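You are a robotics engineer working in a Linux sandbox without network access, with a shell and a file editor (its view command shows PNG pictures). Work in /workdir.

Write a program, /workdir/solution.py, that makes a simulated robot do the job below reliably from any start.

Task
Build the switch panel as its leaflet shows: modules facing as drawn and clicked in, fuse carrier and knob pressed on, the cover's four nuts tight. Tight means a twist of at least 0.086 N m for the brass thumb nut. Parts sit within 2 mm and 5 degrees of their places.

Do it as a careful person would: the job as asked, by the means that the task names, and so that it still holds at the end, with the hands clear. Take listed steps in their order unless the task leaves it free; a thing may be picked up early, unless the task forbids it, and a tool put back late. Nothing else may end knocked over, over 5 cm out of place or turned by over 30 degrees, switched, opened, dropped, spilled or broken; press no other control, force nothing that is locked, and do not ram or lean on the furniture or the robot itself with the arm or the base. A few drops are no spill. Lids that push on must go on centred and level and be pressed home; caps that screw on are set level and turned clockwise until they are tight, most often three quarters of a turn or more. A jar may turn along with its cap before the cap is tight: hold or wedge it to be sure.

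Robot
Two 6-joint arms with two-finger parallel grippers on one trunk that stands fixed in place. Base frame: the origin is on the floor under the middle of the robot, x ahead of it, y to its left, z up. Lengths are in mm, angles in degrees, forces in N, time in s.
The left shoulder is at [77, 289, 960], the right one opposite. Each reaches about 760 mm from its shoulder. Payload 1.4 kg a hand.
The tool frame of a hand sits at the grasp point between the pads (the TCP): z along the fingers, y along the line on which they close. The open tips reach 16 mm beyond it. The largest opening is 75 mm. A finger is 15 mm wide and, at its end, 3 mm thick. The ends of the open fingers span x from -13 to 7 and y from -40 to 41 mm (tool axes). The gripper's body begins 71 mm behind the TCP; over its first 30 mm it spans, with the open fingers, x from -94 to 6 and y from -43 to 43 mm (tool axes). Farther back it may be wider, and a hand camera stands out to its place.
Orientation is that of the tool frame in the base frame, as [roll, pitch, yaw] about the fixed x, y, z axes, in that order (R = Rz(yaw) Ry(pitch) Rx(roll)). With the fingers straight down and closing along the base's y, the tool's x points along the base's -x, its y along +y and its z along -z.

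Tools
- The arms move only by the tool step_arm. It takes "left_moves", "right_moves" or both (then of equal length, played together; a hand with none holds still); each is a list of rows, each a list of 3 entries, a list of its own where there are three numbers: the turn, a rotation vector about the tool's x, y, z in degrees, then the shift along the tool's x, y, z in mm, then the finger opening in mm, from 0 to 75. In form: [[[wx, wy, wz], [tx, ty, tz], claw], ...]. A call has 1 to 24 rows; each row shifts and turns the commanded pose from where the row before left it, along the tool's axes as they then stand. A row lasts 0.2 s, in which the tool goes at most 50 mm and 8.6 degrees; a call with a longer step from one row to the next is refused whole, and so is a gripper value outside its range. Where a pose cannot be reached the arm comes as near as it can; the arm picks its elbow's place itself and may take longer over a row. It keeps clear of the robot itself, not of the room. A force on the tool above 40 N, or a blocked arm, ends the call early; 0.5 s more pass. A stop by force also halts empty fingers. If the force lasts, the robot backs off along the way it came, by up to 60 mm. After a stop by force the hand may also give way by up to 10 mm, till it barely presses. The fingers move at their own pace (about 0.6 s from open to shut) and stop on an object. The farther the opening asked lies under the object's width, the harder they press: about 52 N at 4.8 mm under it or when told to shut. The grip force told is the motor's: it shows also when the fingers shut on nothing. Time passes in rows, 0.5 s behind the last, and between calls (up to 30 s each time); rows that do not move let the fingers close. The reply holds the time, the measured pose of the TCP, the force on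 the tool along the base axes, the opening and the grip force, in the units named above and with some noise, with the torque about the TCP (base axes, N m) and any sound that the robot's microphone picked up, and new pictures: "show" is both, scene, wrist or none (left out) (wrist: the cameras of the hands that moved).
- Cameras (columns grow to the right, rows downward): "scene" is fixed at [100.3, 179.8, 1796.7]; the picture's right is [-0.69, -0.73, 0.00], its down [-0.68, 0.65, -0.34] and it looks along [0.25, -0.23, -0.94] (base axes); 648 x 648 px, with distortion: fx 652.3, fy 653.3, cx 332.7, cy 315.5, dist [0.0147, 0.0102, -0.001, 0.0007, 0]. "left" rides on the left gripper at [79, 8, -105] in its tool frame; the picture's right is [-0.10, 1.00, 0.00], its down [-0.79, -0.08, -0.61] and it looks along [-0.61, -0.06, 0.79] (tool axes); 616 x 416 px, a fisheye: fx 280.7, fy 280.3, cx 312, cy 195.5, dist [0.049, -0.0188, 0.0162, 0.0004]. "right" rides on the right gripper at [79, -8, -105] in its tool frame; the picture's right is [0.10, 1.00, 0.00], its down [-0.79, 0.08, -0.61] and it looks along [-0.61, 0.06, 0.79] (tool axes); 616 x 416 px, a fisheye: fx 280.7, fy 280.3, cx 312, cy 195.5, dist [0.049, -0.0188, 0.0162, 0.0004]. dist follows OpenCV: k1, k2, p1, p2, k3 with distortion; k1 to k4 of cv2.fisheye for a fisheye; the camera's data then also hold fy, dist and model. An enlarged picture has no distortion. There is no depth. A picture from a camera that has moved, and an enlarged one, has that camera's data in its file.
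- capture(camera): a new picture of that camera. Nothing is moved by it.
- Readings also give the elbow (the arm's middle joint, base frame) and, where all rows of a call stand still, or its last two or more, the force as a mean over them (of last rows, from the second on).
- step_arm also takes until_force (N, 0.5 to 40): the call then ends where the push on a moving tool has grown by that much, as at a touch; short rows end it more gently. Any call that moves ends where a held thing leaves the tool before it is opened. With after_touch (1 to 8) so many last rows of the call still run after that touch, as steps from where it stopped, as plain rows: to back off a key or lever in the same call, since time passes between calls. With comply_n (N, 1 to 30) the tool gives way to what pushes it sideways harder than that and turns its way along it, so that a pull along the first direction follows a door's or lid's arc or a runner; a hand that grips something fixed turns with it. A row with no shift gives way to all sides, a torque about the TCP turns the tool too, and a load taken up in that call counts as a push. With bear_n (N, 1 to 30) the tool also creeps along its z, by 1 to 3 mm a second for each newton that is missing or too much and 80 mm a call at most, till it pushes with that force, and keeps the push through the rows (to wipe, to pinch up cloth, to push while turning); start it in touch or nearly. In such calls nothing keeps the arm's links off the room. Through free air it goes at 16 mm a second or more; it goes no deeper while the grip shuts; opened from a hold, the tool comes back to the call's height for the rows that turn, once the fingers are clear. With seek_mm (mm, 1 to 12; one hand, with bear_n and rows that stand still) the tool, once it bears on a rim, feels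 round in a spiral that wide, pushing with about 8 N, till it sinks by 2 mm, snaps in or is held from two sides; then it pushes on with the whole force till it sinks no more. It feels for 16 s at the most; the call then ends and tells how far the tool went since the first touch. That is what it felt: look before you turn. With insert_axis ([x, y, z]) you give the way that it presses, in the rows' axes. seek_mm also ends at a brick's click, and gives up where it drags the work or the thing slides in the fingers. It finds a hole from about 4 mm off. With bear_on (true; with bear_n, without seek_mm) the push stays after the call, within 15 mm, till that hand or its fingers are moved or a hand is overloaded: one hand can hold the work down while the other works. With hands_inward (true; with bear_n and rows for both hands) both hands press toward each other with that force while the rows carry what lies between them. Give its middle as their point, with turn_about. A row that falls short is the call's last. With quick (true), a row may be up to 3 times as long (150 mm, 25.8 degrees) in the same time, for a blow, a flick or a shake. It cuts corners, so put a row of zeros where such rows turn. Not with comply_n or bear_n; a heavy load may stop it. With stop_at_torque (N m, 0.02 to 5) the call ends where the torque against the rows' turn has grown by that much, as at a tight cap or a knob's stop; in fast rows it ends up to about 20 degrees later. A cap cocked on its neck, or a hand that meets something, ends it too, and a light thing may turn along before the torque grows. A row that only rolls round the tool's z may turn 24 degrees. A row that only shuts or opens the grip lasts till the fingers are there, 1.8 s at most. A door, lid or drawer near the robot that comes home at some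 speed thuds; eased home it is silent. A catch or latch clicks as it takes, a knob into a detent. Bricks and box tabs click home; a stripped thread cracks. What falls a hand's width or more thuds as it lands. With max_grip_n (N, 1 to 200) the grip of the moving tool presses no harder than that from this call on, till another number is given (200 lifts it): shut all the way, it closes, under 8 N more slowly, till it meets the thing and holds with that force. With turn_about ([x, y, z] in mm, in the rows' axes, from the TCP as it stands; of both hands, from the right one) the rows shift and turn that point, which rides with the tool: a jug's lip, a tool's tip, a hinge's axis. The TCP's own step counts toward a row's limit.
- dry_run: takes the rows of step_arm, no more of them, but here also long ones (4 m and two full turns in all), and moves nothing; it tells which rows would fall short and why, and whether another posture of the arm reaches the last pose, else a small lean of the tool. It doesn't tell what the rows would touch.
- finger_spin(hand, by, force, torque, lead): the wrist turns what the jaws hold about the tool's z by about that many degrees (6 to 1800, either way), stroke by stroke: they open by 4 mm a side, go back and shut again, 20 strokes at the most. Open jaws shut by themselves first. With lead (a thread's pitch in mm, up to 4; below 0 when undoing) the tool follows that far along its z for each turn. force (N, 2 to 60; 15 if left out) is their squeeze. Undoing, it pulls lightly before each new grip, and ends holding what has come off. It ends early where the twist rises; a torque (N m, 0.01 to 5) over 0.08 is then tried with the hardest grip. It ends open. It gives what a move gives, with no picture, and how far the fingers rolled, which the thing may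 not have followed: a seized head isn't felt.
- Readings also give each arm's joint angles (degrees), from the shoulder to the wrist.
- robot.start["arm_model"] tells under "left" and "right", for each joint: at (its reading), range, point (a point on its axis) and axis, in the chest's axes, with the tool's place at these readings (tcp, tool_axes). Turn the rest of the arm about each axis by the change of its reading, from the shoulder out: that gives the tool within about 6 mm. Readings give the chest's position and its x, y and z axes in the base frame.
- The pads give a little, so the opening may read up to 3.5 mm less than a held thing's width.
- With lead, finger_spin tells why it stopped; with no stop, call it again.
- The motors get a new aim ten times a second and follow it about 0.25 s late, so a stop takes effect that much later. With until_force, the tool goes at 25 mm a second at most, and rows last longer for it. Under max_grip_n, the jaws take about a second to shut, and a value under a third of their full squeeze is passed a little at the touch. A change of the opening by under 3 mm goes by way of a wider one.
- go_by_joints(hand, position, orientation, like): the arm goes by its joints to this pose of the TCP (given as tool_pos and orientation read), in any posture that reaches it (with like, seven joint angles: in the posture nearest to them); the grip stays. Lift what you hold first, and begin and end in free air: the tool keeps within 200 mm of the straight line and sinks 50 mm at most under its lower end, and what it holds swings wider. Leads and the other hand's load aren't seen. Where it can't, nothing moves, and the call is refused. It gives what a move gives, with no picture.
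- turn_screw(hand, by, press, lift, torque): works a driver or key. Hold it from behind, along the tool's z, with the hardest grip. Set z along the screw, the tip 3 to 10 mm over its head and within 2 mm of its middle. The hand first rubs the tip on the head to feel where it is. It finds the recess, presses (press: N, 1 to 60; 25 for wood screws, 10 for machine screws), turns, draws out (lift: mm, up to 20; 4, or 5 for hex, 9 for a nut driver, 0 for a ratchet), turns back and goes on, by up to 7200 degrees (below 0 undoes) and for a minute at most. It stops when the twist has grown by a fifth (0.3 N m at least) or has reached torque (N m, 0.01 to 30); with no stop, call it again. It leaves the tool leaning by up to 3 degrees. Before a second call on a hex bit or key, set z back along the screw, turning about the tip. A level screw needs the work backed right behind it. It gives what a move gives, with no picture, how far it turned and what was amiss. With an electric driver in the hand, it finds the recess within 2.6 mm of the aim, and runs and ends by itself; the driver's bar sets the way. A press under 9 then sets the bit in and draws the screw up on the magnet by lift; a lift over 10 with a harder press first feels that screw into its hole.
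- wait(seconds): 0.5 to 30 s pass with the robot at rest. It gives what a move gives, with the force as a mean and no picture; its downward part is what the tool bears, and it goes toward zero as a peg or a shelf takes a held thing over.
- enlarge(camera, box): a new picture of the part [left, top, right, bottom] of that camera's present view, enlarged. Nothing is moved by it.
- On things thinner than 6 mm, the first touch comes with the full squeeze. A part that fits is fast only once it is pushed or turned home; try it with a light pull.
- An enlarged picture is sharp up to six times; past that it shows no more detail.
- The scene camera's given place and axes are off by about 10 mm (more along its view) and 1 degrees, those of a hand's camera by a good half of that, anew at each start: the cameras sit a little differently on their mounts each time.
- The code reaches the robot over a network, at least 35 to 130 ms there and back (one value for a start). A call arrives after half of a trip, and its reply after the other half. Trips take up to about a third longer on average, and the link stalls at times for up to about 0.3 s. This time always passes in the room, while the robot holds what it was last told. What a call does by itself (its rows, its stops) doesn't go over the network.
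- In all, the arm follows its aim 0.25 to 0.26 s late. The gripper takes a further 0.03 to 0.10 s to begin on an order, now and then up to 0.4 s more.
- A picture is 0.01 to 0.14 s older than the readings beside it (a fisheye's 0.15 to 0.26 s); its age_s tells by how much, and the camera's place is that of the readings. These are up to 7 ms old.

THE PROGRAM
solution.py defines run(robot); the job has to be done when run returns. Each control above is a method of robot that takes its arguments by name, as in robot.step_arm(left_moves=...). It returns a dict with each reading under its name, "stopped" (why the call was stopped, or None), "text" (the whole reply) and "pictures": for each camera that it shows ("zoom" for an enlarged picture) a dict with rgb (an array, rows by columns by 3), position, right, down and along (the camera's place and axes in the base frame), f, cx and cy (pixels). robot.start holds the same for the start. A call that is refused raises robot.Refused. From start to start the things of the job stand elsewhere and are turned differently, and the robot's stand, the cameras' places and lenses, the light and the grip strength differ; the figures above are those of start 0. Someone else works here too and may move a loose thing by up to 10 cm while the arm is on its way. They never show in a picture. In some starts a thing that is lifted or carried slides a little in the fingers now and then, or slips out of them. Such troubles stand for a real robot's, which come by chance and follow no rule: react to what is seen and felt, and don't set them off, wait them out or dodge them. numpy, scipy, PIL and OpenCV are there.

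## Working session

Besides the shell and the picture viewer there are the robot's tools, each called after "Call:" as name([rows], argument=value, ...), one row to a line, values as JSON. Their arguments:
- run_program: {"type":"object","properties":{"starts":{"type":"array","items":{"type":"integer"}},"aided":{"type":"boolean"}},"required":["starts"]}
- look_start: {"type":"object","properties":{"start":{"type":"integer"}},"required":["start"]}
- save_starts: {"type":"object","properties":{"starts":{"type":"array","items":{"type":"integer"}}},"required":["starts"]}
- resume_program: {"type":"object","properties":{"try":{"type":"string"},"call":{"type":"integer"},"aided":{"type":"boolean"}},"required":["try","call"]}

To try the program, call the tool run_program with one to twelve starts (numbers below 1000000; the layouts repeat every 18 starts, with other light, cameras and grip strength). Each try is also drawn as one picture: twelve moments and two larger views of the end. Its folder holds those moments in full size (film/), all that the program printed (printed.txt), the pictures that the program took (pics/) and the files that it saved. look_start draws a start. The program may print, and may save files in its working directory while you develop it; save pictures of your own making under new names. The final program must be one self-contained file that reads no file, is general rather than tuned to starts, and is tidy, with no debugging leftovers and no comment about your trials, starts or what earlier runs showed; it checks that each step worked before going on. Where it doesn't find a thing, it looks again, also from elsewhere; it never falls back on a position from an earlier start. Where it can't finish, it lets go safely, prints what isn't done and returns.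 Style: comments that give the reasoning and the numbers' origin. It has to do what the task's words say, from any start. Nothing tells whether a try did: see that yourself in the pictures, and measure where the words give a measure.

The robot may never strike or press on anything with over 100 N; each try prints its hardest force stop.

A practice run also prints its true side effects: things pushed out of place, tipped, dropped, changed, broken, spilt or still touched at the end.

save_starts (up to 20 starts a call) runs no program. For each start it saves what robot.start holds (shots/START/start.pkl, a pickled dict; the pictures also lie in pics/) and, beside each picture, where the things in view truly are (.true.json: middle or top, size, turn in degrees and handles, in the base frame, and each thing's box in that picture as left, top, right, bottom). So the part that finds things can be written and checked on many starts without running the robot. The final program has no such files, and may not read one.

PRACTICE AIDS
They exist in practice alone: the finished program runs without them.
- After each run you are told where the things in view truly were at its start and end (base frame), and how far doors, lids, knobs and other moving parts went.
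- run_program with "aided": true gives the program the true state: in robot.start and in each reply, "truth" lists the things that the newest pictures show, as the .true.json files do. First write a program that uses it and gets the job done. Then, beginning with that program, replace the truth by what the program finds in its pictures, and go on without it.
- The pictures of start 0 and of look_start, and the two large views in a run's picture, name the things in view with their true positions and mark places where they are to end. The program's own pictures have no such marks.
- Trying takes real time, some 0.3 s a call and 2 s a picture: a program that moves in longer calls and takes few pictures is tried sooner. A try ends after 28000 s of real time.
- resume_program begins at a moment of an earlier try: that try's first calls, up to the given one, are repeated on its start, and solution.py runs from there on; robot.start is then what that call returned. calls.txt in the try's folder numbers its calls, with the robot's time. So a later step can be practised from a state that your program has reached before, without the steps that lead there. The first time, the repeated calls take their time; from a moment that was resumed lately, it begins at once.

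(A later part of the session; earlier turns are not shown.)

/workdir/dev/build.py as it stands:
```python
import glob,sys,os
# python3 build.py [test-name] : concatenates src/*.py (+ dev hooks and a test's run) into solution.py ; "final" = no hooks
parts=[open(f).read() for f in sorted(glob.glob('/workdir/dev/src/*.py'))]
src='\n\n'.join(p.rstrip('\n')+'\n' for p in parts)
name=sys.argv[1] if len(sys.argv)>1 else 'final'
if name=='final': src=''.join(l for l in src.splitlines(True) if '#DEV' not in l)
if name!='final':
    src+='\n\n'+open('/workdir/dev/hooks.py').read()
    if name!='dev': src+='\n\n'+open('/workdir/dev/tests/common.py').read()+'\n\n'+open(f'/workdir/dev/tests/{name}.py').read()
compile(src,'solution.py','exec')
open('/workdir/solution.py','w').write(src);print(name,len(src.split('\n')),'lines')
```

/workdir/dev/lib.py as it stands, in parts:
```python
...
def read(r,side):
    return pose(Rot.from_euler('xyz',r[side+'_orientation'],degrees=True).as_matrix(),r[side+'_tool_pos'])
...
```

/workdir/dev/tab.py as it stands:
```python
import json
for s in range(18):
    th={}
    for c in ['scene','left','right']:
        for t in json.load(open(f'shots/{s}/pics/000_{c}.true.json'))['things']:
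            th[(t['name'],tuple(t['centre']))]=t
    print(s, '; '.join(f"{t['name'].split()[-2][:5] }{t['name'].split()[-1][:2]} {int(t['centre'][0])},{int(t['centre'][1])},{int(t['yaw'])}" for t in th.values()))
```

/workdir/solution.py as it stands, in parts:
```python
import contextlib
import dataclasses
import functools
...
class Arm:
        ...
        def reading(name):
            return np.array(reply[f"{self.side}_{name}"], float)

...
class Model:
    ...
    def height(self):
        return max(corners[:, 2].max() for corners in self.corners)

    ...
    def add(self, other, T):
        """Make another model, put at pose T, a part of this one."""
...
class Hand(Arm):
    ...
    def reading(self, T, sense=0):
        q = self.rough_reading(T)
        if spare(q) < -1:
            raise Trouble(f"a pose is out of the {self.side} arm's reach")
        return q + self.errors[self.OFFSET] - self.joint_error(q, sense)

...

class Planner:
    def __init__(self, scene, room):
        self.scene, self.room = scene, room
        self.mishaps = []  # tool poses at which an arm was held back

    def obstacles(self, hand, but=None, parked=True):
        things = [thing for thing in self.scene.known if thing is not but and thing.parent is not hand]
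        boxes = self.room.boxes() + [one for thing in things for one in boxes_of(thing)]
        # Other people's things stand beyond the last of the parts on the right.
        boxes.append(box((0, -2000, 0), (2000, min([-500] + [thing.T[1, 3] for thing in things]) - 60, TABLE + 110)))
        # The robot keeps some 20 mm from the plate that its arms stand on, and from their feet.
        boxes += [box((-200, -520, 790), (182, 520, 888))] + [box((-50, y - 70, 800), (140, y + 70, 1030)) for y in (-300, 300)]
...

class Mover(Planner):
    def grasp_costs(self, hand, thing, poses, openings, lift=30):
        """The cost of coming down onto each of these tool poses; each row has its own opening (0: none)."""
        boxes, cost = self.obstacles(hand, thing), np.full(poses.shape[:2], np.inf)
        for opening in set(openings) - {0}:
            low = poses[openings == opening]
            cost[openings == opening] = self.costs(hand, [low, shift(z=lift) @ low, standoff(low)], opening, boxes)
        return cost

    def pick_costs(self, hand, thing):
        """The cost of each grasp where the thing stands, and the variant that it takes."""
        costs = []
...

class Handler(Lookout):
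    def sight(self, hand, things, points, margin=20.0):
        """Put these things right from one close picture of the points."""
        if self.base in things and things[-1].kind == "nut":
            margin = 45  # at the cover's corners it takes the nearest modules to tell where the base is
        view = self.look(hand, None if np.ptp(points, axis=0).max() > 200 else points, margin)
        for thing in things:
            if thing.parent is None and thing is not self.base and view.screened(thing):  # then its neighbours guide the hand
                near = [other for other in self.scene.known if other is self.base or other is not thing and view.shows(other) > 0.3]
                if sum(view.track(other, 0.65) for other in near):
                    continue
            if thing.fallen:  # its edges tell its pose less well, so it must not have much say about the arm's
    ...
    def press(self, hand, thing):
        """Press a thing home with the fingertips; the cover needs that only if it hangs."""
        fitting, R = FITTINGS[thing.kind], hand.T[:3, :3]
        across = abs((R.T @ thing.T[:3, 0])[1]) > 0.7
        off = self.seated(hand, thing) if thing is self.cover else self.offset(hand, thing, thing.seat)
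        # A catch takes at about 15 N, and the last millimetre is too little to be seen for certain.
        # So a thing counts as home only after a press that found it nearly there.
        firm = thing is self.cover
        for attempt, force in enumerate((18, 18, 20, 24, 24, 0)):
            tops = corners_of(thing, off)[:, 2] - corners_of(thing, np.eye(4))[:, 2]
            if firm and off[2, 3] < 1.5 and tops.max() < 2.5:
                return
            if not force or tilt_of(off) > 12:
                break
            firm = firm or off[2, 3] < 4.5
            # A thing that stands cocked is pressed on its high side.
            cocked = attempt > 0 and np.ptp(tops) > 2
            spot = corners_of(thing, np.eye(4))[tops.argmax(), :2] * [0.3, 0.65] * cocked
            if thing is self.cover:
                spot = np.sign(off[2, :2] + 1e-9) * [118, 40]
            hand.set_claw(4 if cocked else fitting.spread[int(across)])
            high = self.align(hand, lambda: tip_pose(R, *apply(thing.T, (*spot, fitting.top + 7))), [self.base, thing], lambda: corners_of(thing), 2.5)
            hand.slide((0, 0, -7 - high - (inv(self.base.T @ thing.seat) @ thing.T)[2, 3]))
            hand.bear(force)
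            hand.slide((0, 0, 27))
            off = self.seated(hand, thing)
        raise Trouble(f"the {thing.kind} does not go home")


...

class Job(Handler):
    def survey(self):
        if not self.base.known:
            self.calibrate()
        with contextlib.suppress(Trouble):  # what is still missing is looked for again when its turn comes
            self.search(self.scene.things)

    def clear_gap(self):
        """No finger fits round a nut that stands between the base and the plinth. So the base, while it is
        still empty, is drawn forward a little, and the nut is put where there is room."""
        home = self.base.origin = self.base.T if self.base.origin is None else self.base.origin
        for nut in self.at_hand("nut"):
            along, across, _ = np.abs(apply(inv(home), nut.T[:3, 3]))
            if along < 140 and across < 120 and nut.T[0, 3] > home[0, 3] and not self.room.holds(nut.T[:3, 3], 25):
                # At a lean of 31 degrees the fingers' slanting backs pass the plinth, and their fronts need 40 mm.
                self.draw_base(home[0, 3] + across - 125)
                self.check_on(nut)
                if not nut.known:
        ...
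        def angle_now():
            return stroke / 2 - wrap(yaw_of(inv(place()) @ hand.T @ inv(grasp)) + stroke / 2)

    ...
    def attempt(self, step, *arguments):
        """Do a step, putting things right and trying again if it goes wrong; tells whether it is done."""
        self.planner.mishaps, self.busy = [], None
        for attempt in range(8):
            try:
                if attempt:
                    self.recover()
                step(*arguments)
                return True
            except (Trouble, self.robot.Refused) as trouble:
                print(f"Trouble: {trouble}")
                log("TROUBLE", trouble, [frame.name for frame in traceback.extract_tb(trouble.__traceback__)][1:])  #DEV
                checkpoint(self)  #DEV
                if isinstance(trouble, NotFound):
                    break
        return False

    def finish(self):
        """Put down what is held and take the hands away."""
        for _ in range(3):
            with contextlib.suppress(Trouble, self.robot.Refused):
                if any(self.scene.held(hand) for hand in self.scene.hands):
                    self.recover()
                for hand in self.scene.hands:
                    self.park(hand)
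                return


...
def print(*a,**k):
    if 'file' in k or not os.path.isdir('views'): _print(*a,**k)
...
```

```bash
cd /workdir/dev; cat src/h_look.py; cat hooks.py; cat tests/common.py; cat tests/full.py
```

```text
# ----------------------------------------------------------------------------------------------
# Moving about and looking
# ----------------------------------------------------------------------------------------------

CARRYING = 0.5  # loads go at this share of full speed: about 100 mm a second


class Lookout:
    """Moves the hands through free air and keeps the scene up to date from their pictures."""

    def __init__(self, robot):
        self.robot, self.scene, self.room = robot, Scene(robot), Room()
        self.planner = Mover(self.scene, self.room)
        self.base, self.cover = self.scene.base, self.scene.cover
        self.right, self.left = self.scene.hands
        self.parked, self.busy = set(), None  # hands that are out of the way; the thing that is worked on

    def travel(self, hand, T):
        """Bring a hand to pose T; the other one makes room."""
        for other in self.scene.hands:
            if other is not hand:
                self.park(other)
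        self.go(hand, hand.reading(T))

    def go(self, hand, q):
        self.parked.discard(hand)
        if not hand.in_step:
            hand.fall_in_step()
        hand.follow(self.planner.route(hand, q, hand.claw), CARRYING if self.scene.held(hand) else 1.0)
        hand.fall_in_step()

    def park(self, hand):
        if hand not in self.parked:
            self.go(hand, backward(hand.sign, parking(hand)))
            self.parked.add(hand)

    def look(self, hand, points=None, margin=15.0):
        """A picture at rest: the whole view, or an enlarged one of these points and a margin (mm)."""
        hand.note(self.robot.wait(seconds=0.5))
        if points is None:
            return View(self.scene, hand, self.robot.capture(camera=hand.side)["pictures"][hand.side])
        X = apply(inv(hand.T @ hand.eye), np.reshape(points, (-1, 3)))
        uv, size = hand.lens.project(X), np.array(hand.lens.rgb.shape[1::-1])
        # Beyond six times, enlarging brings out nothing more.
        side = np.clip(np.ptp(uv, axis=0).max() + 2 * margin * hand.lens.f[0] / np.linalg.norm(X, axis=1).min(), size[0] / 6, 400)
        corner = np.clip((uv.min(0) + uv.max(0) - side) / 2, 0, size - side)
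        reply = self.robot.enlarge(camera=hand.side, box=np.r_[corner, corner + side].round().astype(int).tolist())
        return View(self.scene, hand, reply["pictures"]["zoom"])

    def look_at(self, hand, point, **how):
        """A whole view with the point in it, or None if the hand has no such view."""
        T = self.planner.viewpoint(hand, np.r_[point[:2], TABLE + 20], **how)
        if T is None:
            return None
        self.travel(hand, T)
        return self.look(hand)

    def nearer(self, point):
        """The hands, the one whose shoulder is nearer to the point first."""
        return sorted(self.scene.hands, key=lambda hand: hand.sign * point[1])

    def check_fingers(self, hand):
        """See where the fingers lie in the picture: that tells how the camera sits on the hand."""
        tips = [(x, y * (hand.width / 2 + 10), z) for x, z in ((5, FINGER_TIP), (-30, -12), (5, -20)) for y in (-1, 1)]
        return self.look(hand, apply(hand.T, tips), 12).track(None, 0.7)

    def bearings(self, view):
        """Put the arm's model right from all that shows in a whole view; notes which parts are gone."""
        if self.base.known and view.shows(self.base) > 0.25 and not view.track(self.base, 0.6):
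            self.scene.loosen(self.base, (20, 0, 0, 5))  # it stands loose on the table
            if not view.track(self.base, 0.7):
                doubt = self.scene.P.copy()
                self.scene.loosen(self.base, (50, 0, 0, 15))
                if not find_large(view, self.base):
                    self.scene.P = doubt
        table = colours(view.picture.smooth, view.hand.grey)["table"]
        things = [thing for thing in self.scene.known if thing is not self.base and thing.parent is None]
        for thing in sorted(things, key=lambda thing: np.linalg.norm((thing.T - view.camera)[:3, 3]))[:7]:
            if view.shows(thing) > 0.7 and not view.track(thing, 0.7):
                mask = silhouette(view, [(thing.model.corners, thing.T)])
                if (table * mask).sum() > 0.7 * mask.sum():
                    log("gone", thing.kind, thing.T[:2, 3])  #DEV
                    self.scene.lose(thing)
        self.room.learn(view)

    def calibrate(self):
        """Find the base, and learn each arm's errors by looking at it from several sides."""
        for hand in (self.left, self.right):
            self.park(hand)
            hand.set_claw(75)
        for hand in self.scene.hands:
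            if not self.check_fingers(hand):
                self.check_fingers(hand)
        for hand in self.scene.hands:
            seen, guess = 0, np.array([400.0, 30.0])  # the base stands between the arms
            for turned in (0, 70, -40, 30, 0, -70):
                view = self.look_at(hand, self.base.T[:2, 3] if self.base.known else guess, turned=turned * hand.sign)
                if view is not None:
                    if find_large(view, self.base):
                        self.base.known = right_way_round(view, inv(view.camera) @ self.base.T) > -0.02
                        seen += self.base.known
                    self.room.learn(view)
                    guess = self.room.corner + [165, -450]  # in front of the leaflet
                    log("calib", hand.side, turned, seen, self.room.corner, twist(self.base.T))  #DEV
                if seen == 3:
                    break
        if not self.base.known:
            raise Trouble("the base was not found")

    def missing_parts(self):
        return [thing for thing in self.scene.things if not thing.known and thing.kind not in DRAWINGS]

    def examine(self, hand, point, earlier=()):
        """Take a close look at a point for a missing part. Gives the inspections so far if that stays in doubt."""
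        on_table = point[2] == TABLE + 15
        kinds = dict.fromkeys(thing.kind for thing in self.missing_parts() if on_table or thing.lost)
        looks = [*earlier, Inspection(self.look(hand, point, 55), point, kinds)]
        eye = looks[-1].camera[:3, 3]

        def fitted(guess):
            top = UP * part_model(guess.kind).height
            tops = [apply(self.base.T @ seat, top) for kind, seat in self.scene.fixed if kind == guess.kind]
            return not guess.fallen and any(np.linalg.norm(np.cross(one - eye, unit(apply(guess.T, top) - eye))) < 8 for one in tops)

        guesses = [guess for guess in (agreed(looks) if earlier else looks[0].guesses) if not fitted(guess)]
        log("ident", len(looks), point, [(g.kind, round(float(g.score), 2), round(tilt_of(g.T))) for g in guesses[:1] + [g for g in guesses if guesses[0].rivals(g)][:1]])  #DEV
        if not guesses or guesses[0].score < (0.27 if on_table else 0.33):
            return []
        best = guesses[0]
        lead = best.score - max([0] + [other.score for other in guesses if best.rivals(other)])
        if earlier:
            sure = best.score > (0.36 if on_table else 0.45) and lead > 0.12 - 0.03 * len(looks)
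        else:  # one picture does for a part that plainly stands on the table
            sure = on_table and not best.fallen and best.score > 0.5 and lead > 0.1
        return [] if sure and self.adopt(hand, best, bool(earlier)) else looks

    def adopt(self, hand, guess, confirmed):
        """Take a guess for one of the missing parts, if a second picture has confirmed it or the latest bears it out."""
        thing = max((thing for thing in self.missing_parts() if thing.kind == guess.kind), key=lambda thing: thing.lost)
        thing.fallen, thing.model, last = guess.fallen, part_model(guess.kind, guess.fallen), thing.local
        over = corners_of(thing, guess.T)[:, 2].min() - TABLE
        if confirmed and over > 7:
            self.scene.put(thing, guess.T, None, (4, 3, 5, 6))
        elif guess.fallen:
            self.scene.put(thing, shift(z=-over) @ guess.T, None, (6, 1.5, 5, 6))
        else:
            self.scene.put(thing, flat(*guess.T[:2, 3], TABLE, yaw_of(guess.T)), None, (12, 0.1, 0.1, 10))
        if not self.scene.absorb(hand, thing, guess.fit) and not confirmed:
            thing.known, thing.local = False, last
        return thing.known

    def unexplained(self, point):
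        return any(self.missing_parts()) and all(np.linalg.norm((thing.T[:3, 3] - point)[:2]) > 22
                                                 for thing in self.scene.known if thing.kind not in DRAWINGS)

    def take_stock(self, view, near, tops):
        """Identify what a whole view shows clearly near a place, and at the points in tops; gives the other patches."""
        def distance(point):
            return np.linalg.norm(point[:2] - near[:2])

        patches, doubts = sorted(blobs(view, self.room), key=distance), []
        for point in patches + tops:
            if self.unexplained(point) and distance(point) < 190 and view.clear_at(point):
                doubts += [self.examine(view.hand, point)]
        for looks in sorted(filter(None, doubts), key=lambda looks: -looks[0].guesses[0].score):
            point = np.r_[apply(looks[0].guesses[0].T, UP * 12)[:2], looks[0].point[2]]
            while 0 < len(looks) < 3 and self.unexplained(point):
                other = self.look_at(view.hand, point, unlike=[look.camera for look in looks])
                if other is None:
                    break
                self.bearings(other)
                looks = self.examine(view.hand, point, looks)
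        return [point for point in patches if self.unexplained(point)]

    def search(self, wanted):
        """Look where the wanted things were last and then all over the table, till they are known."""
        def distance(place):
            return min((np.linalg.norm(place[:2] - other) for other in last), default=np.inf)

        last = [thing.T[:2, 3] for thing in wanted if thing.lost]
        sweep = [(self.room.corner + offset, []) for offset in
                 ((200, -130), (170, -290), (60, -470), (110, -650), (110, -830), (320, -830), (320, -700), (330, -130))]
        # A part that has fallen on the base or the cover makes no patch; it is sought there point by point.
        for thing, height in ((self.base, DECK + 5), (self.cover, COVER_THICKNESS)):
            if thing in self.scene.known and any(one.lost and one is not self.cover for one in wanted):
                sweep += [(apply(thing.T, (x, 0, 0))[:2], [apply(thing.T, (x + dx, y, height + 15)) for dx in (-22, 22) for y in (-62, -21, 21, 62)])
                          for x in (-88, 0, 88)]
        # Nor does one that stands in the gap behind the base.
        behind = 103 * np.sign(self.base.T[0, 1])
        sweep += [(apply(self.base.T, (x, behind, 0))[:2], [np.r_[apply(self.base.T, (x + dx, behind, 0))[:2], TABLE + 15] for dx in (-22, 22)])
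                  for x in (0, -88, 88)]
        sweep.sort(key=lambda entry: distance(entry[0]) + 100 * bool(entry[1]))
        for turned, self.room.right_end in ((0, -530), (50, -600), (-50, -650)):
            places = [(place, side, [np.r_[place, TABLE + 15]]) for side in (turned, turned - 50) for place in last]
            visited = []
            places += [(place, turned, tops) for place, tops in sweep]
            while places and not all(thing.known for thing in wanted):
                place, side, tops = places.pop(0)
                view = self.look_at(self.nearer(place)[0], place, turned=side)
                if view is None:
                    continue
                visited.append(place)
                self.bearings(view)
                if not self.cover.known:
                    find_large(view, self.cover)
                for point in self.take_stock(view, place, tops):
                    # What lies near the place where a thing was lost is looked at first.
                    first = distance(point) < 200
                    planned = visited + [entry[0] for entry in places if not first]
                    if self.room.holds(point, 15) and all(np.linalg.norm(point[:2] - other) > 45 for other in planned):
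                        places.insert(0 if first else len(places), (point[:2], turned, []))
                        visited.append(point[:2])
        missing = [thing.kind for thing in wanted if not thing.known]
        if missing:
            raise NotFound("not found: " + ", ".join(missing))
import pickle,time as _time,os,traceback
np.set_printoptions(precision=2,suppress=True,linewidth=170)
_T0=_time.time();_print=print
def print(*a,**k):
    if 'file' in k or not os.path.isdir('views'): _print(*a,**k)
class Guard(Exception): pass
class Wrap:
    limit=6600;calls=0;pics=0;sim=0;spent={}
    def __init__(s,robot): s.r=robot;s.start=robot.start;s.Refused=robot.Refused
    def __getattr__(s,name):
        def f(**k):
            t=_time.time()
            if t-_T0>Wrap.limit: log('TIME GUARD');raise Guard()
            try: out=getattr(s.r,name)(**k)
            except s.Refused as e: Wrap.calls+=1;log('REFUSED',name,e);raise
            e=Wrap.spent.setdefault(name,[0,0]);e[0]+=1;e[1]=round(e[1]+_time.time()-t,1)
            if e[0]==1 and name in('capture','enlarge'): log(name,list(out))
            Wrap.calls+=1;Wrap.sim=out.get('time',Wrap.sim);Wrap.pics+=len(out.get('pictures') or {})
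            if out.get('pictures'): Wrap.truth=out.get('truth')
            if out.get('stopped'): log('STOPPED',name,out['stopped'])
            if 'short' in out['text'] or 'reach' in out['text']: log('TEXT',out['text'][:260].replace('\n',' | '))
            for w in ('click','thud','crack','sound'):
                if w in out['text'].lower(): log('HEARD',[l for l in out['text'].split('\n') if w in l.lower()][0][:200]);break
            return out
        return f
def log(*a):
    with open('log.txt','a') as f: print(f'[{_time.time()-_T0:4.0f} c{Wrap.calls} p{Wrap.pics}]',*a,file=f)
def track_log(view,thing,fit,before,found):
    with open('track.txt','a') as f: print(f'p{Wrap.pics}',view.hand.side,'wide' if view.picture.dist is not None else 'zoom',thing.kind if thing else 'fingers',int(found),round(fit.share,2),fit.count,'chi',round(getattr(fit,'chi',-1),1),twist(inv(before)@fit.T),file=f)
class _P(pickle.Pickler):
    def persistent_id(s,o):
        if isinstance(o,Wrap): return 'robot'
        if isinstance(o,type) and globals().get(o.__name__) is o: return 'class:'+o.__name__
def dump(obj,name):
    with open(name,'wb') as f: _P(f).dump(obj)
def undump(name,robot=None):
    class U(pickle.Unpickler):
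        def persistent_load(s,i): return robot if i=='robot' else globals()[i[6:]]
    return U(open(name,'rb')).load()
def merged(k):
    if k!='cover': return part_model(k)
    m=cover_model();m.edges['rim_step'][:]=0;return m
def checkpoint(job):
    if os.path.isdir('views'): dump(job,f'job_{Wrap.calls}.pkl')
_init=View.__init__
def _view_init(s,scene,hand,data):
    _init(s,scene,hand,data)
    if os.path.isdir('views'):
        keep=[(h.lens,h.reply) for h in scene.hands]
        for h in scene.hands: h.lens=h.reply=None
        models=[t.model for t in scene.things]
        for t in scene.things: t.model=None
        dump((scene,hand,{k:v for k,v in data.items() if k!='rgb'},[t.kind for t in scene.things]),f'views/{Wrap.pics}.pkl')
        cv2.imwrite(f'views/{Wrap.pics}.jpg',np.asarray(data['rgb'])[...,2::-1],[1,97])
        for h,(a,b) in zip(scene.hands,keep): h.lens,h.reply=a,b
        for t,m in zip(scene.things,models): t.model=m
View.__init__=_view_init
import subprocess,re
NAMES={'panelba':'base','coverpl':'cover','fuseba':'fuse base','lampmo':'lamp','rockesw':'rocker','dimmemo':'dimmer','usbmo':'usb','sockemo':'socket','fuseca':'carrier','dimmekn':'knob','thumbnu':'nut'}
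def start_no(): return int(re.search(r'start(\d+)',os.getcwd()).group(1))
def preload(job):
    line=subprocess.run(['python3','dev/tab.py'],cwd='/workdir',capture_output=True,text=True).stdout.strip().split('\n')[start_no()%18]
    sc=job.scene;off=0
    for item in line.split(' ',1)[1].split('; '):
        name,v=item.split();x,y,yaw=map(float,v.split(','))
        if name=='panelba': off=(sc.base.T@shift(-7))[:2,3]-[x,y];log('gauge',off);continue
        t=next(t for t in sc.things if t.kind==NAMES[name] and not t.known)
        sc.put(t,flat(x+off[0],y+off[1],TABLE+(12 if t.kind=='cover' else 0),yaw),None,(4,.1,.1,2))
def truth_rel(job,word,near):
    """true pose of the named thing relative to the true base, and the base"""
    tr=Wrap.truth or [];tr=tr['things'] if isinstance(tr,dict) else tr
    b=[t for t in tr if 'panel base' in t['name']];c=[t for t in tr if word in t['name'] and not (word=='dimmer' and 'knob' in t['name'])]
    if not b or not c: return 'no truth',[t['name'] for t in tr]
    B=flat(*b[0]['centre'][:2],740,b[0]['yaw'])@shift(7)
    t=min(c,key=lambda t:np.linalg.norm(np.array(t['centre'])-near))
    return apply(inv(B),t['centre']),'yaw',wrap(t['yaw']-b[0]['yaw']),'tilt',t['tilt'],'foot',t['foot_top_z'][0]-740,'base',b[0]['centre'][:2],b[0]['yaw']
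def resume(robot,name):
    os.mkdir('views');job=undump(name,Wrap(robot));job.planner.mishaps=[];job.room.right_end=-530;job.busy=getattr(job,'busy',None)
    for t in job.scene.things:
        for k,v in dict(origin=None,seat=None,turned=0.,looks=t.kind,lost=False,fallen=False,moves=0).items(): setattr(t,k,getattr(t,k,v))
    for h in job.scene.hands: h.practised,h.tries,h.lag=h.q,0,{1: FRICTION.copy(), -1: -FRICTION}
    job.base.model=base_model();job.cover.model=cover_model()
    job.scene.upset=getattr(job.scene,'upset',set());job.scene.fixed=getattr(job.scene,'fixed',[])
    for t in job.scene.things:
        if t.kind not in DRAWINGS: t.model=part_model(t.kind,t.fallen)
    for k,seat in job.scene.fixed: job.base.model.add(merged(k),seat)
    return job
def say(r):
    log('SAY',' | '.join(l for l in r['text'].split('\n') if not re.match(r'(left|right)_(ori|elbow|joint|tool)|chest|time',l))[-600:])
def truth_off(job,thing,seat):
    t=truth_rel(job,{'fuse base':'fuse base','carrier':'carrier'}.get(thing.kind,thing.kind),thing.T[:3,3])
    if len(t)<5: return ()
    return 'T',(t[0]-seat[:3,3])[:2].round(1),'yaw',round(wrap(t[2]-yaw_of(seat))),'tilt',t[4],'foot',t[6]
def go_on(job,count=99):
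    for _ in range(count):
        if not job.left_steps: break
        step=job.left_steps[0];ok=job.attempt(job.fit,*step);log('STEP',step[0],ok,round(Wrap.sim))
        if not ok: break
        job.left_steps.pop(0);checkpoint(job)
    job.finish();log('END',len(job.left_steps),'left',round(Wrap.sim))
def true_things():
    tr=Wrap.truth or [];return tr['things'] if isinstance(tr,dict) else tr
def brief(t): return f"{t['name'][:14]} {np.round(t['centre'])} tilt {t.get('tilt')} yaw {t.get('yaw')} foot {t['foot_top_z'][0]-740:.0f}"
_adopt=Lookout.adopt
def adopt(self,hand,guess,hk):
    ok=_adopt(self,hand,guess,hk)
    c=[t for t in true_things() if 'centre' in t and 'panel' not in t['name'] and 'cover' not in t['name'] and np.linalg.norm(np.array(t['centre'][:2])-guess.T[:2,3])<45]
    if self.scene.upset: log('  ADOPT',ok,guess.kind,guess.T[:3,3].round(),round(tilt_of(guess.T)),[brief(t) for t in c][:2])
    return ok
Lookout.adopt=adopt
def run(robot):
    os.mkdir('views');job=Job(Wrap(robot));job.left_steps=list(STEPS)
    try:
        ok=job.attempt(job.survey);log('SURVEY',ok,round(Wrap.sim),'missing',[t.kind for t in job.scene.things if not t.known],job.room.corner);checkpoint(job)
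        if ok: log('GAP',job.attempt(job.clear_gap));go_on(job)
    except Exception: log('CRASH',traceback.format_exc()[-900:]);checkpoint(job)
```

```bash
cd /workdir/dev; cat sm rg; ./sm 043_94 'PLAN knob|TROUBLE|STEP (knob|carrier)' 150 | tail -8; awk '/PLAN knob/{f=1} f' ../runs/043_start94/log.txt | grep -E 'offset|TROUBLE|STEP|HEARD' | cut -c1-170 | head -30
```

```text
#!/bin/bash
# sm RUN_START : summary
f=$(ls -d /workdir/runs/$(printf %03d $((10#${1%_*})))_start${1#*_}* | head -1)/log.txt
grep -E "${2:-SURVEY|STEP|TROUBLE|CRASH|END}" $f | sed -E 's/^\[ *([0-9]+) c([0-9]+) p([0-9]+)\]/\1 c\2 p\3/; s/<run_path>.//; s/  +/ /g; s/\[ /[/g' | cut -c1-${3:-170}
#!/bin/bash
# rg RUN_START from to [width] [regex]: log lines between picture numbers
./sm $1 "${5:-.}" ${4:-170} | awk -v a=$2 -v b=$3 '{split($3,x,"p"); if (x[2]>=a && x[2]<=b) print}' | cut -d' ' -f2-
524 c421 p106 TROUBLE the rocker is not where it should be ['fit', 'fetch', 'pick', 'reach', 'align', 'sight']
793 c639 p154 TROUBLE the rocker is not where it should be ['fit', 'fetch', 'pick', 'sight']
1049 c842 p199 TROUBLE the usb is not where it should be ['fit', 'fetch', 'pick', 'sight']
3615 c2092 p389 PLAN knob right 2.1 lean 25 25 [600. -179.] 
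3758 c2201 p413 TROUBLE the knob does not go home ['fit', 'press']
3781 c2230 p420 STEP knob True 3310
3893 c2313 p438 STEP carrier True 3434
[3666 c2129 p397] offset [ 1.28  0.39 11.45 -0.03 -0.44 -0.17] short [ 1.16  0.89 10.68] [-2.5 -1.9  4.7] T [-3.2  4.3] yaw -133 tilt 0 foot 68.0
[3695 c2145 p400] offset [-0.22 -0.21  0.38 -0.41 -0.26  0.05] short [-0.62 -0.13  0.6 ] [-3.9 -3.4  3.9] T [-1.2  3.1] yaw -134 tilt 0 foot 58.0
[3699 c2149 p401] offset [-2.91 -1.12  2.58  0.1  -0.26 -0.27] short [-2.01 -1.03 -8.63] [ 0.1 -0.4 -2.1] T [-0.2  1.3] yaw -133 tilt 0 foot 58.0
[3710 c2159 p403] offset [-1.95 -0.68  2.48  0.14 -0.3  -0.57] short [-2.64 -1.31 -8.81] [ 0.3 -0.6 -2.5] T [-0.2  1.3] yaw -133 tilt 0 foot 58.0
[3721 c2168 p405] offset [-1.86 -0.65  2.37  0.09 -0.25 -0.58] short [-2.47 -0.52 -8.56] [-0.5 -0.1 -2. ] T [-0.2  1.3] yaw -133 tilt 0 foot 58.0
[3732 c2177 p407] offset [-2.01 -0.73  2.5   0.02 -0.19 -0.54] short [ -3.26  -1.36 -11.14] [ 0.8 -0.1 -1.7] T [-0.2  1.3] yaw -133 tilt 0 foot 58.0
[3748 c2192 p411] offset [-1.98 -0.7   2.54  0.05 -0.11 -0.41] short [-2.6  -0.68 -9.01] [ 0.2  0.6 -1.3] T [-0.2  1.3] yaw -133 tilt 0 foot 58.0
[3758 c2201 p413] offset [-1.95 -0.74  2.48  0.02 -0.09 -0.51] short [-2.69 -1.72 -9.26] [ 0.1 -0.8 -1.9] T [-0.2  1.3] yaw -133 tilt 0 foot 58.0
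[3758 c2201 p413] TROUBLE the knob does not go home ['fit', 'press']
[3759 c2203 p413] OUT OF STEP [ 0.13 -1.93  5.71 -3.59  0.63  0.27] time: 3280.6
[3767 c2213 p416] offset [-0.7  -0.52  1.42  0.3  -0.35 -0.65] short [-0.34 -1.21 -2.37] [ 3.6  0.9 -0.2] T [-0.2  1.3] yaw -133 tilt 0 foot 58.0
[3771 c2219 p418] offset [-0.36 -0.47  0.91  0.66 -0.49 -0.58] short [-1.34 -2.08 -6.77] [ 5.7  1.4 -0.3] T [-0.2  1.3] yaw -133 tilt 0 foot 58.0
[3781 c2230 p420] offset [-0.14 -0.24  0.69  0.72 -0.53  0.24] short [-0.65 -0.66 -6.01] [ 1.3  0.1 -2.1] T [-0.2  1.3] yaw -133 tilt 0 foot 58.0
[3781 c2230 p420] STEP knob True 3310
[3879 c2299 p435] offset [ 1.41 -0.58 -0.34  0.38 -0.71 -0.06] short [-1.09 -1.5  -0.83] [-3.1  1.4  1.6] T [ 0.1 -1.2] yaw -180 tilt 2 foot 49.0
[3882 c2303 p436] offset [ 1.   -0.87 -0.13  0.07  1.01 -0.32] short [-1.22 -1.78  2.91] [ 0.6 -0.5 -1.4] T [-0.9 -1.3] yaw -180 tilt 1 foot 49.0
[3893 c2313 p438] offset [ 0.45 -0.58 -0.62  0.66  1.73  0.18] short [ 1.6   0.23 13.72] [-2.9  0.6 -1.1] T [-0.9 -1.3] yaw -180 tilt 0 foot 49.0
[3893 c2313 p438] STEP carrier True 3434
```

```bash
cd /workdir/dev; for d in ../runs/043_start* ../runs/042_start*; do awk '/offset/{last=$0} /STEP (knob|carrier) True/{print FILENAME, $0 ~ /knob/ ? "knob":"carr", last}' $d/log.txt | sed -e 's/.*start//' -e 's/\/log.txt//' -e 's/\[[ 0-9]* c[0-9]* p[0-9]*\]//' -e 's/short.*T /T /' | cut -c1-130; done; grep -n "force\b\|squeeze\|\.reply\|\.moment" src/*.py | grep -v '#DEV' | cut -c1-140
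```

```text
105 knob  offset [-0.88 -0.02  0.93  0.43 -0.21  0.09] T [-0.1  0.4] yaw 94 tilt 0 foot 58.0
105 carr  offset [-0.73  0.56 -1.27 -0.13 -2.29  0.4 ] T [-0.  -0.5] yaw 0 tilt 0 foot 49.0
138 knob  offset [-0.02  0.18 -0.06  0.52  0.02 -0.45] T [ 0.2 -0.3] yaw -40 tilt 0 foot 58.0
138 carr  offset [ 0.   -0.89 -0.61 -0.36 -0.03 -1.43] T [-0.6 -0.7] yaw 179 tilt 0 foot 49.0
78 knob  offset [-0.51  0.1   1.21  0.07 -0.46 -0.99] T [ 0.2 -0.3] yaw -180 tilt 0 foot 58.0
78 carr  offset [-0.05  0.18  0.44  0.12 -0.74 -0.55] T [0.4 0.3] yaw -1 tilt 0 foot 49.0
81 knob  offset [-0.41 -0.57  1.38  0.57  0.02 -1.17] T [-0.1  0.4] yaw -1 tilt 0 foot 58.0
81 carr  offset [ 0.02  0.27 -0.05 -0.51 -0.28 -0.47] T [0.  0.5] yaw -1 tilt 0 foot 49.0
82 knob  offset [-0.6  -0.02  0.92  0.4  -0.4  -0.8 ] T [0.5 1. ] yaw -137 tilt 0 foot 58.0
82 carr  offset [-0.52  0.45 -0.42 -0.35 -1.16 -0.49] T [-0.3 -1. ] yaw -1 tilt 0 foot 49.0
83 knob  offset [-0.4   0.14  1.    0.36 -0.21  0.03] T [-0.7  0.9] yaw 71 tilt 0 foot 58.0
83 carr  offset [ 0.34 -0.53  0.46 -0.01 -0.97 -0.04] T [-0.9 -0.8] yaw -180 tilt 0 foot 49.0
86 knob  offset [-0.4   0.19  0.68  0.04 -0.48  0.31] T [ 0.3 -1.2] yaw 33 tilt 0 foot 58.0
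86 carr  offset [-0.29 -0.02 -0.81 -0.03 -2.27 -1.15] T [0.2 0.2] yaw -1 tilt 0 foot 49.0
88 knob  offset [-1.08  0.    1.07  0.46 -0.37 -0.91] T [-0.3 -1.1] yaw -63 tilt 0 foot 58.0
88 carr  offset [ 0.09 -0.17 -0.48 -1.19 -0.94 -1.18] T [-0.2 -0.7] yaw 178 tilt 0 foot 49.0
93 knob  offset [-0.67  0.14  1.11 -0.38 -0.96  0.86] T [-0.  -0.4] yaw 169 tilt 0 foot 58.0
93 carr  offset [-0.16 -0.39 -1.88  1.83 -0.34  0.71] T [-0.3 -0.6] yaw 1 tilt 0 foot 49.0
94 knob  offset [-0.14 -0.24  0.69  0.72 -0.53  0.24] T [-0.2  1.3] yaw -133 tilt 0 foot 58.0
94 carr  offset [ 0.45 -0.58 -0.62  0.66  1.73  0.18] T [-0.9 -1.3] yaw -180 tilt 0 foot 49.0
97 knob  offset [-0.53  0.34  0.82 -0.02 -0.38 -0.4 ] T [-0.3 -0.1] yaw 56 tilt 0 foot 58.0
97 carr  offset [ 0.02 -0.56 -2.76  2.72 -0.95 -0.18] T [-0.2 -1.7] yaw -180 tilt 0 foot 49.0
98 knob  offset [-0.99  0.19  1.33 -0.12 -0.23  0.58] T [ 0.3 -0.4] yaw -101 tilt 0 foot 58.0
98 carr  offset [-0.2  -0.37 -1.02 -0.26  0.21  0.7 ] T [ 0.4 -0.5] yaw 1 tilt 0 foot 49.0
72 knob  offset [-0.59  0.16  0.7  -0.2  -0.56  0.05] T [ 0.5 -0. ] yaw 44 tilt 0 foot 58.0
72 carr  offset [ 0.24 -0.14 -0.84 -0.47  1.82  0.89] T [-0.3  0. ] yaw -179 tilt 0 foot 49.0
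73 knob  offset [-0.63  0.02  1.35  0.08 -0.51  0.26] T [-0.1  0.3] yaw 179 tilt 0 foot 58.0
73 carr  offset [-0.46 -0.04 -0.78 -0.53 -2.46 -2.01] T [ 0.1 -0.2] yaw 178 tilt 0 foot 49.0
74 knob  offset [-0.18  0.34  0.9   0.93 -0.24  0.24] T [ 0.2 -0.3] yaw 93 tilt 0 foot 58.0
74 carr  offset [-0.17  0.07  0.53 -0.24 -0.99  0.98] T [ 0.4 -0.7] yaw -179 tilt 4 foot 49.0
75 knob  offset [-0.54  0.35  0.61  0.04 -0.51 -0.19] T [-0.  -0.4] yaw 169 tilt 0 foot 58.0
75 carr  offset [ 0.05 -0.06  0.08  1.56  0.15  0.48] T [-0.3 -0.6] yaw 1 tilt 0 foot 49.0
77 knob  offset [-0.61 -0.41  1.44  0.12 -0.27 -0.47] T [ 0.5 -0.4] yaw 1 tilt 0 foot 58.0
77 carr  offset [-0.77 -0.34 -0.55  0.64 -0.54 -0.7 ] T [0.3 1.3] yaw 179 tilt 0 foot 49.0
79 knob  offset [-0.42  0.47  0.87  0.15 -0.39 -0.2 ] T [0.5 0. ] yaw 61 tilt 0 foot 58.0
79 carr  offset [-0.25 -0.59 -0.97  0.38  0.63  0.51] T [0.7 0. ] yaw -179 tilt 0 foot 49.0
85 knob  offset [-0.17  0.53  1.17  1.01 -0.23 -0.5 ] T [-0.5  0. ] yaw -165 tilt 0 foot 58.0
85 carr  offset [ 0.05  0.2  -0.23  0.38  0.43 -0.85] T [-0.3 -1. ] yaw 179 tilt 1 foot 49.0
87 knob  offset [-0.54 -0.07  0.6   0.32 -0.27  0.04] T [ 0.5 -0. ] yaw 99 tilt 0 foot 58.0
87 carr  offset [-0.01 -0.51 -0.66 -0.38 -0.17  0.53] T [0.7 0. ] yaw 0 tilt 0 foot 49.0
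89 knob  offset [ 0.59  0.27  1.18 -0.18 -0.38  0.75] T [0.9 0.3] yaw -1 tilt 0 foot 58.0
89 carr  offset [-0.34  0.03 -0.36 -0.59 -1.93  0.62] T [ 0.1 -0.2] yaw 0 tilt 0 foot 49.0
src/b_arm.py:106:        self.reply, self.force, self.moment = reply, reading("wrist_force"), reading("moment")
src/b_arm.py:107:        self.width, self.squeeze = float(reading("grip_width")), float(reading("grasp_force"))
src/b_arm.py:144:            if self.reply["stopped"]:
src/b_arm.py:146:                raise Trouble(f"the {self.side} arm was stopped: {self.reply['stopped']}")
src/b_arm.py:188:    def bear(self, force):
src/b_arm.py:189:        """Bear down on what the tool touches with this force (N), by aiming the joints past it, and ease off again."""
src/b_arm.py:190:        for newtons in (force, 0):
src/i_handle.py:14:    force: float = 0.0  # a part that is a tight fit is pushed in with this
src/i_handle.py:30:            "knob": Fitting(13.5, 0, 6, 0.7, rim=10, force=8, top=15.2),
src/i_handle.py:31:            "carrier": Fitting(13, 0, 5.5, 0.7, rim=9.5, force=12, top=22)}
src/i_handle.py:188:            if fitting.force:
src/i_handle.py:189:                hand.bear(fitting.force)
src/i_handle.py:231:        for attempt, force in enumerate((18, 18, 20, 24, 24, 0)):
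src/i_handle.py:235:            if not force or tilt_of(off) > 12:
src/i_handle.py:246:            hand.bear(force)
src/j_job.py:134:            last, moment = angle_now(), hand.moment
src/j_job.py:155:            if hand.moment[2] > TIGHT and grip == FULL_GRIP:
src/j_job.py:157:            if hand.moment[2] > TIGHT / 2.3:
```

```bash
cd /workdir/dev; cat ed.py; cat > /tmp/e1.py <<'EOF'
import sys; sys.path.insert(0,'/workdir/dev')
import os; os.chdir('/workdir/dev')
def sub(f,a,b):
    p='src/'+f+'.py'; s=open(p).read(); assert s.count(a)==1,(f,a,s.count(a)); open(p,'w').write(s.replace(a,b))
sub('a_geom','import contextlib\n','''"""Builds the switch panel: eleven modules, the cover, its four thumb nuts, the knob and the fuse carrier.

The arms' readings are off by millimetres and degrees, while the slots forgive little more than a
millimetre. So every move that matters is guided by the hand's own camera: edge models of the parts
are fitted to enlarged pictures, and one Kalman filter keeps the arms' errors and the poses of all
things. Each step is checked in a picture (a nut also by the twist that it takes) before the next
begins. A part that has been moved or has slipped is sought again, and stood up if it has fallen over.
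"""

import contextlib
''')
sub('b_arm','''        self.reply, self.force, self.moment = reply, reading("wrist_force"), reading("moment")
        self.width, self.squeeze = float(reading("grip_width")), float(reading("grasp_force"))
''','''        self.reply, self.moment, self.width = reply, reading("moment"), float(reading("grip_width"))
        self.force, self.squeeze = reading("wrist_force"), float(reading("grasp_force"))  #DEV
''')
sub('i_handle','''            if firm and off[2, 3] < 1.5 and tops.max() < 2.5:
''','''            # The knob's shaft keeps it centred. If it seems off centre, its distance is misjudged, and so its height.
            error = min(2.0, np.linalg.norm(off[:2, 3])) if thing.kind == "knob" else 0.0
            if firm and off[2, 3] < 1.5 + error and tops.max() < 2.5 + error:
''')
sub('j_job','''            last, moment = angle_now(), hand.moment
''','''            last = angle_now()
            moment = hand.moment  #DEV
''')
sub('j_job','''class Job(Handler):
    def survey(self):
''','''class Job(Handler):
    """The leaflet's steps, and what to do when one goes wrong."""

    def __init__(self, robot):
        super().__init__(robot)
        # A step fails by its own checks, by a refused call, or where a picture leaves nothing to reckon with.
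        self.failures = (Trouble, robot.Refused, ValueError, IndexError, cv2.error)

    def survey(self):
''')
sub('j_job','except (Trouble, self.robot.Refused) as trouble:','except self.failures as trouble:')
sub('j_job','with contextlib.suppress(Trouble, self.robot.Refused):','with contextlib.suppress(*self.failures):')
sub('i_handle','''class Handler(Lookout):
''','''class Handler(Lookout):
    """Handles one thing at a time, with a close look before and after each move."""

''')
sub('g_take','''class Mover(Planner):
''','''class Mover(Planner):
    """Chooses the hand, the grasp and, if need be, a place for a change of grip."""

''')
sub('g_plan','''class Planner:
''','''class Planner:
    """Keeps the hands clear of the room, the things and each other."""

''')
EOF
python3 /tmp/e1.py
cat > lint.py <<'EOF'
import ast,sys,builtins,collections
s=open('/workdir/solution.py').read();t=ast.parse(s)
loads=collections.Counter(n.id for n in ast.walk(t) if isinstance(n,ast.Name) and isinstance(n.ctx,ast.Load))
attr=collections.Counter(n.attr for n in ast.walk(t) if isinstance(n,ast.Attribute) and isinstance(n.ctx,ast.Load))
stores={n.id for n in ast.walk(t) if isinstance(n,ast.Name) and isinstance(n.ctx,ast.Store)}|{a.arg for a in ast.walk(t) if isinstance(a,ast.arg)}
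for n in ast.walk(t):
    if isinstance(n,(ast.FunctionDef,ast.ClassDef)):
        stores.add(n.name)
        if not loads[n.name] and not attr[n.name] and not n.name.startswith('__'): print('unused def',n.name)
    if isinstance(n,(ast.Import,ast.ImportFrom)):
        for a in n.names:
            stores.add(a.asname or a.name)
            if not loads[a.asname or a.name]: print('unused import',a.name)
    if isinstance(n,ast.ExceptHandler) and n.name: stores.add(n.name)
    if isinstance(n,ast.Attribute) and isinstance(n.ctx,ast.Store) and not attr[n.attr]: print('unused attr',n.attr,n.lineno)
    if isinstance(n,ast.Name) and isinstance(n.ctx,ast.Store) and n.id.isupper() and len(n.id)>2 and not loads[n.id] and not attr[n.id]: print('unused const',n.id)
    if isinstance(n,ast.FunctionDef):
        l={m.id for m in ast.walk(n) if isinstance(m,ast.Name) and isinstance(m.ctx,ast.Load)}
        for m in ast.walk(n):
            if isinstance(m,ast.Name) and isinstance(m.ctx,ast.Store) and m.id not in l and m.id!='_': print('unused local',n.name,m.id,m.lineno)
        for a in n.args.args:
            if a.arg not in l and a.arg!='self': print('unused arg',n.name,a.arg)
print('undefined',[k for k in loads if k not in stores and not hasattr(builtins,k)])
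L=s.split('\n');print('lines',len(L),'>120',sum(len(l)>120 for l in L),'>130',sum(len(l)>130 for l in L),'>140',sum(len(l)>140 for l in L))
EOF
python3 build.py final; python3 lint.py; grep -n -i -E "\b(start [0-9]|trial|tried|run [0-9]|debug|DEV|todo|truth)\b" ../solution.py | head; python3 --version
```

```text
def sub(f,a,b,n=1):
    s=open(f).read();assert a in s,(f,a);open(f,'w').write(s.replace(a,b) if n==0 else s.replace(a,b,n))
def between(f,a,b,new):
    s=open(f).read();i=s.index(a);j=s.index(b,i) if b else len(s);open(f,'w').write(s[:i]+new+s[j:])
final 2470 lines
unused const SAG
undefined []
lines 2470 >120 64 >130 21 >140 6
Python 3.13.15
```

```bash
cd /workdir/dev; cp -r src src_pre_wrap; cp ../solution.py /tmp/before.py; cat > wrap.py <<'EOF'
import glob,io,tokenize
W=120
for path in sorted(glob.glob('src/*.py')):
    s=open(path).read();L=s.split('\n');stack=[];cands={}
    prev=None
    for tok in tokenize.generate_tokens(io.StringIO(s).readline):
        row,col=tok.start
        if stack and prev and prev.end[0]==row and tok.type!=tokenize.COMMENT and tok.string.strip():
            kind={'for':0,'if':1,'else':1.5,'and':1.5,'or':1.5,'+':2,'*':3,'&':3}.get(tok.string) if col>prev.end[1] else None
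            if prev.string==',' and not stack[-1][2]: kind=1.2
            if kind is not None: cands.setdefault(row,[]).append((len(stack),kind,-col,stack[-1][1]+1))
        if tok.string=='for' and stack: stack[-1][2]=True
        if tok.string=='in' and stack: stack[-1][2]=False
        if tok.type==tokenize.OP and tok.string in '([{': stack.append([row,col,False])
        if tok.type==tokenize.OP and tok.string in ')]}': stack.pop()
        prev=tok
    for i,l in enumerate(L):
        if len(l)>W and '#DEV' not in l:
            ok=sorted(c for c in cands.get(i+1,[]) if -c[2]<=W and c[3]+len(l)+c[2]<=W and c[0]==1 and c[3]<60 and -c[2]>60)
            if ok and '#' not in l: col=-ok[0][2];L[i]=l[:col].rstrip()+'\n'+' '*ok[0][3]+l[col:]
            else: print(path[4:-3],i+1,l)
    open(path,'w').write('\n'.join(L))
EOF
python3 wrap.py
```

```text
b_arm 142             self.note(self.robot.step_arm(**{self.side + "_moves": rows}, **options, **({"quick": True} if pace > 1 else {})))
c_vision 29         ok = (uv[..., 0] > margin) & (uv[..., 0] < w - 1 - margin) & (uv[..., 1] > margin) & (uv[..., 1] < h - 1 - margin)
c_vision 145         self.T, self.share, self.count, self.details, self.info, self.gradient = T, share, count, details, info, gradient
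d_models 147     for bar in [rectangle(48, 173, x, 0) for x in (-114.7, 114.7)] + [rectangle(182, 25.8, 0, y) for y in (-73.6, 0, 73.6)]:
e_scene 271         return self.in_sight(at(circle(74, *point[:2], 10), point[2] + 5)).all() and unit(self.camera[:3, 3] - point)[2] > 0.5
e_scene 278         T, spread = (prior, 2.5 * np.sqrt(np.diag(S))) if guess is None else (inv(self.camera) @ guess, np.repeat([20, 6], 3))
f_find 72     "filled base": (DECK, [("neutral", rectangle(270, 165))] + [("solid", rectangle(178, 38, 0, y)) for y in (-ROW, ROW)]),
f_find 75     "fallen cover": (DECK / 2, [("brown", rectangle(277, 173))] + [("not brown", rectangle(181, 47, 0, y)) for y in (-ROW, ROW)]),
f_find 76     "panel": (DECK + COVER_THICKNESS, [("brown", rectangle(277, 173))] + [("neutral", rectangle(181, 47, 0, y)) for y in (-ROW, ROW)]),
f_find 127     as_is, turned = (fit_edges(model, T @ flat(0, 0, 0, yaw), view.picture, (3, 3, 3, 1, 1, 1), view.screens(view.scene.base), (2, 1, 0.6))
f_find 143     peaks = (depth == cv2.dilate(depth, np.ones((13, 13)))) & (depth > 5) & (depth < 34) & (plan.mean("table", ring, 0.05) > 0.25)
f_find 203         starts = [T for yaws in sectors for _, T in scan(model, [inv(self.camera) @ flat(x, y, 0, yaw) @ rest for yaw in yaws],
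f_find 208                 for _, T in scan(model, [start @ flat(0, 0, 0, yaw)], self.picture, self.camera[:2, :3], 10, self.screens, 1)]
f_find 236         if self.point[2] == TABLE + 15:  # it covers the table, which shows round it; a white module that stands looks white
f_find 238             outer = (cv2.dilate(inner, np.ones((3 * rim, 3 * rim))) - cv2.dilate(inner, np.ones((rim, rim)))) * self.clear
f_find 249     marks = {(kind, yaw): fit_edges(part_model(kind), T @ flat(0, 0, 0, yaw), view.picture, np.ones(6), screens, (1.5, 0.9, 0.6)).details
f_find 250              for kind in WIDTH if WIDTH[kind] == width for yaw in range(0, SYMMETRY[kind], 90 if width == WIDE else 180)}
g_plan 73     return np.array(balls + [(85, -8, -113, 18), (85, 8, -113, 18), (45, 0, -118, 14), (-44, 0, -125, 50)])  # camera, its stalk, motor
g_plan 89         boxes += [box((-200, -520, 790), (182, 520, 888))] + [box((-50, y - 70, 800), (140, y + 70, 1030)) for y in (-300, 300)]
g_plan 104         for T, balls in ((tool, on_tool), (pitch, np.array([(0, 0, 0, 52), (-15, 0, -WRIST, 48), (48, 0, -WRIST, 40)]))):
g_plan 133             cost += 6 * np.exp(-(apart[..., :3, :3] ** 2).sum((-1, -2)) / 0.1 - (apart[..., :3, 3] ** 2).sum(-1) / 100 ** 2)
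g_take 160         """Places on the table, spread apart and well away from other people's things, with room for a part and the fingers."""
g_take 162         room = np.minimum(70, self.room.bare_round(grid) + 15) * self.room.on_table(*(grid[:, :2] - self.room.corner).T, 40)
g_take 165                 room = np.minimum(room, np.linalg.norm(np.maximum(np.abs(apply(inv(T), grid)) - half, 0)[:, :2], axis=1))
g_take 195                 onward = min(self.best_move(hand, thing, (np.roll(costs[hand], -turned * len(widths) // 360, 0), 0 * picks[hand, thing][1]),
g_take 225             lying, standing = ease(hand, round(min(GRIPS[thing.kind][1:]) / 2)), ease(hand, round(frames[0, 2, 3])).min((0, 1))
g_take 238                 cost = pick + (slope / 0.25) ** 2 + np.roll(ease(hand, round(height)), quarters * quarter, -1) + then[..., None]
g_take 241                 moves.append(Move(cost.min(), hand, thing, grasp, opening_for(width), grasp, width, places[spot, heading] @ shift(z=height) @ lies))
h_look 138         """Take a guess for one of the missing parts, if a second picture has confirmed it or the latest bears it out."""
h_look 182                  ((200, -130), (170, -290), (60, -470), (110, -650), (110, -830), (320, -830), (320, -700), (330, -130))]
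h_look 186                 sweep += [(apply(thing.T, (x, 0, 0))[:2], [apply(thing.T, (x + dx, y, height + 15)) for dx in (-22, 22) for y in (-62, -21, 21, 62)])
h_look 190         sweep += [(apply(self.base.T, (x, behind, 0))[:2], [np.r_[apply(self.base.T, (x + dx, behind, 0))[:2], TABLE + 15] for dx in (-22, 22)])
i_handle 48             if thing.parent is None and thing is not self.base and view.screened(thing):  # then its neighbours guide the hand
i_handle 91         tips = apply(thing.T @ tool, [(x, y * opening / 2, FINGER_TIP) for x in (FINGER_SLICES[0][1], FINGER_FRONT) for y in (-1, 1)])
j_job 173         places = [thing.origin] * (thing.origin is not None) + [flat(*spot, yaw) for spot in spots for yaw in range(0, 360, 30)]
j_job 215                 if thing.kind in WIDTH and tilt_of(off) > 12:  # pressing only wedges it; it is taken out like a fallen one
```

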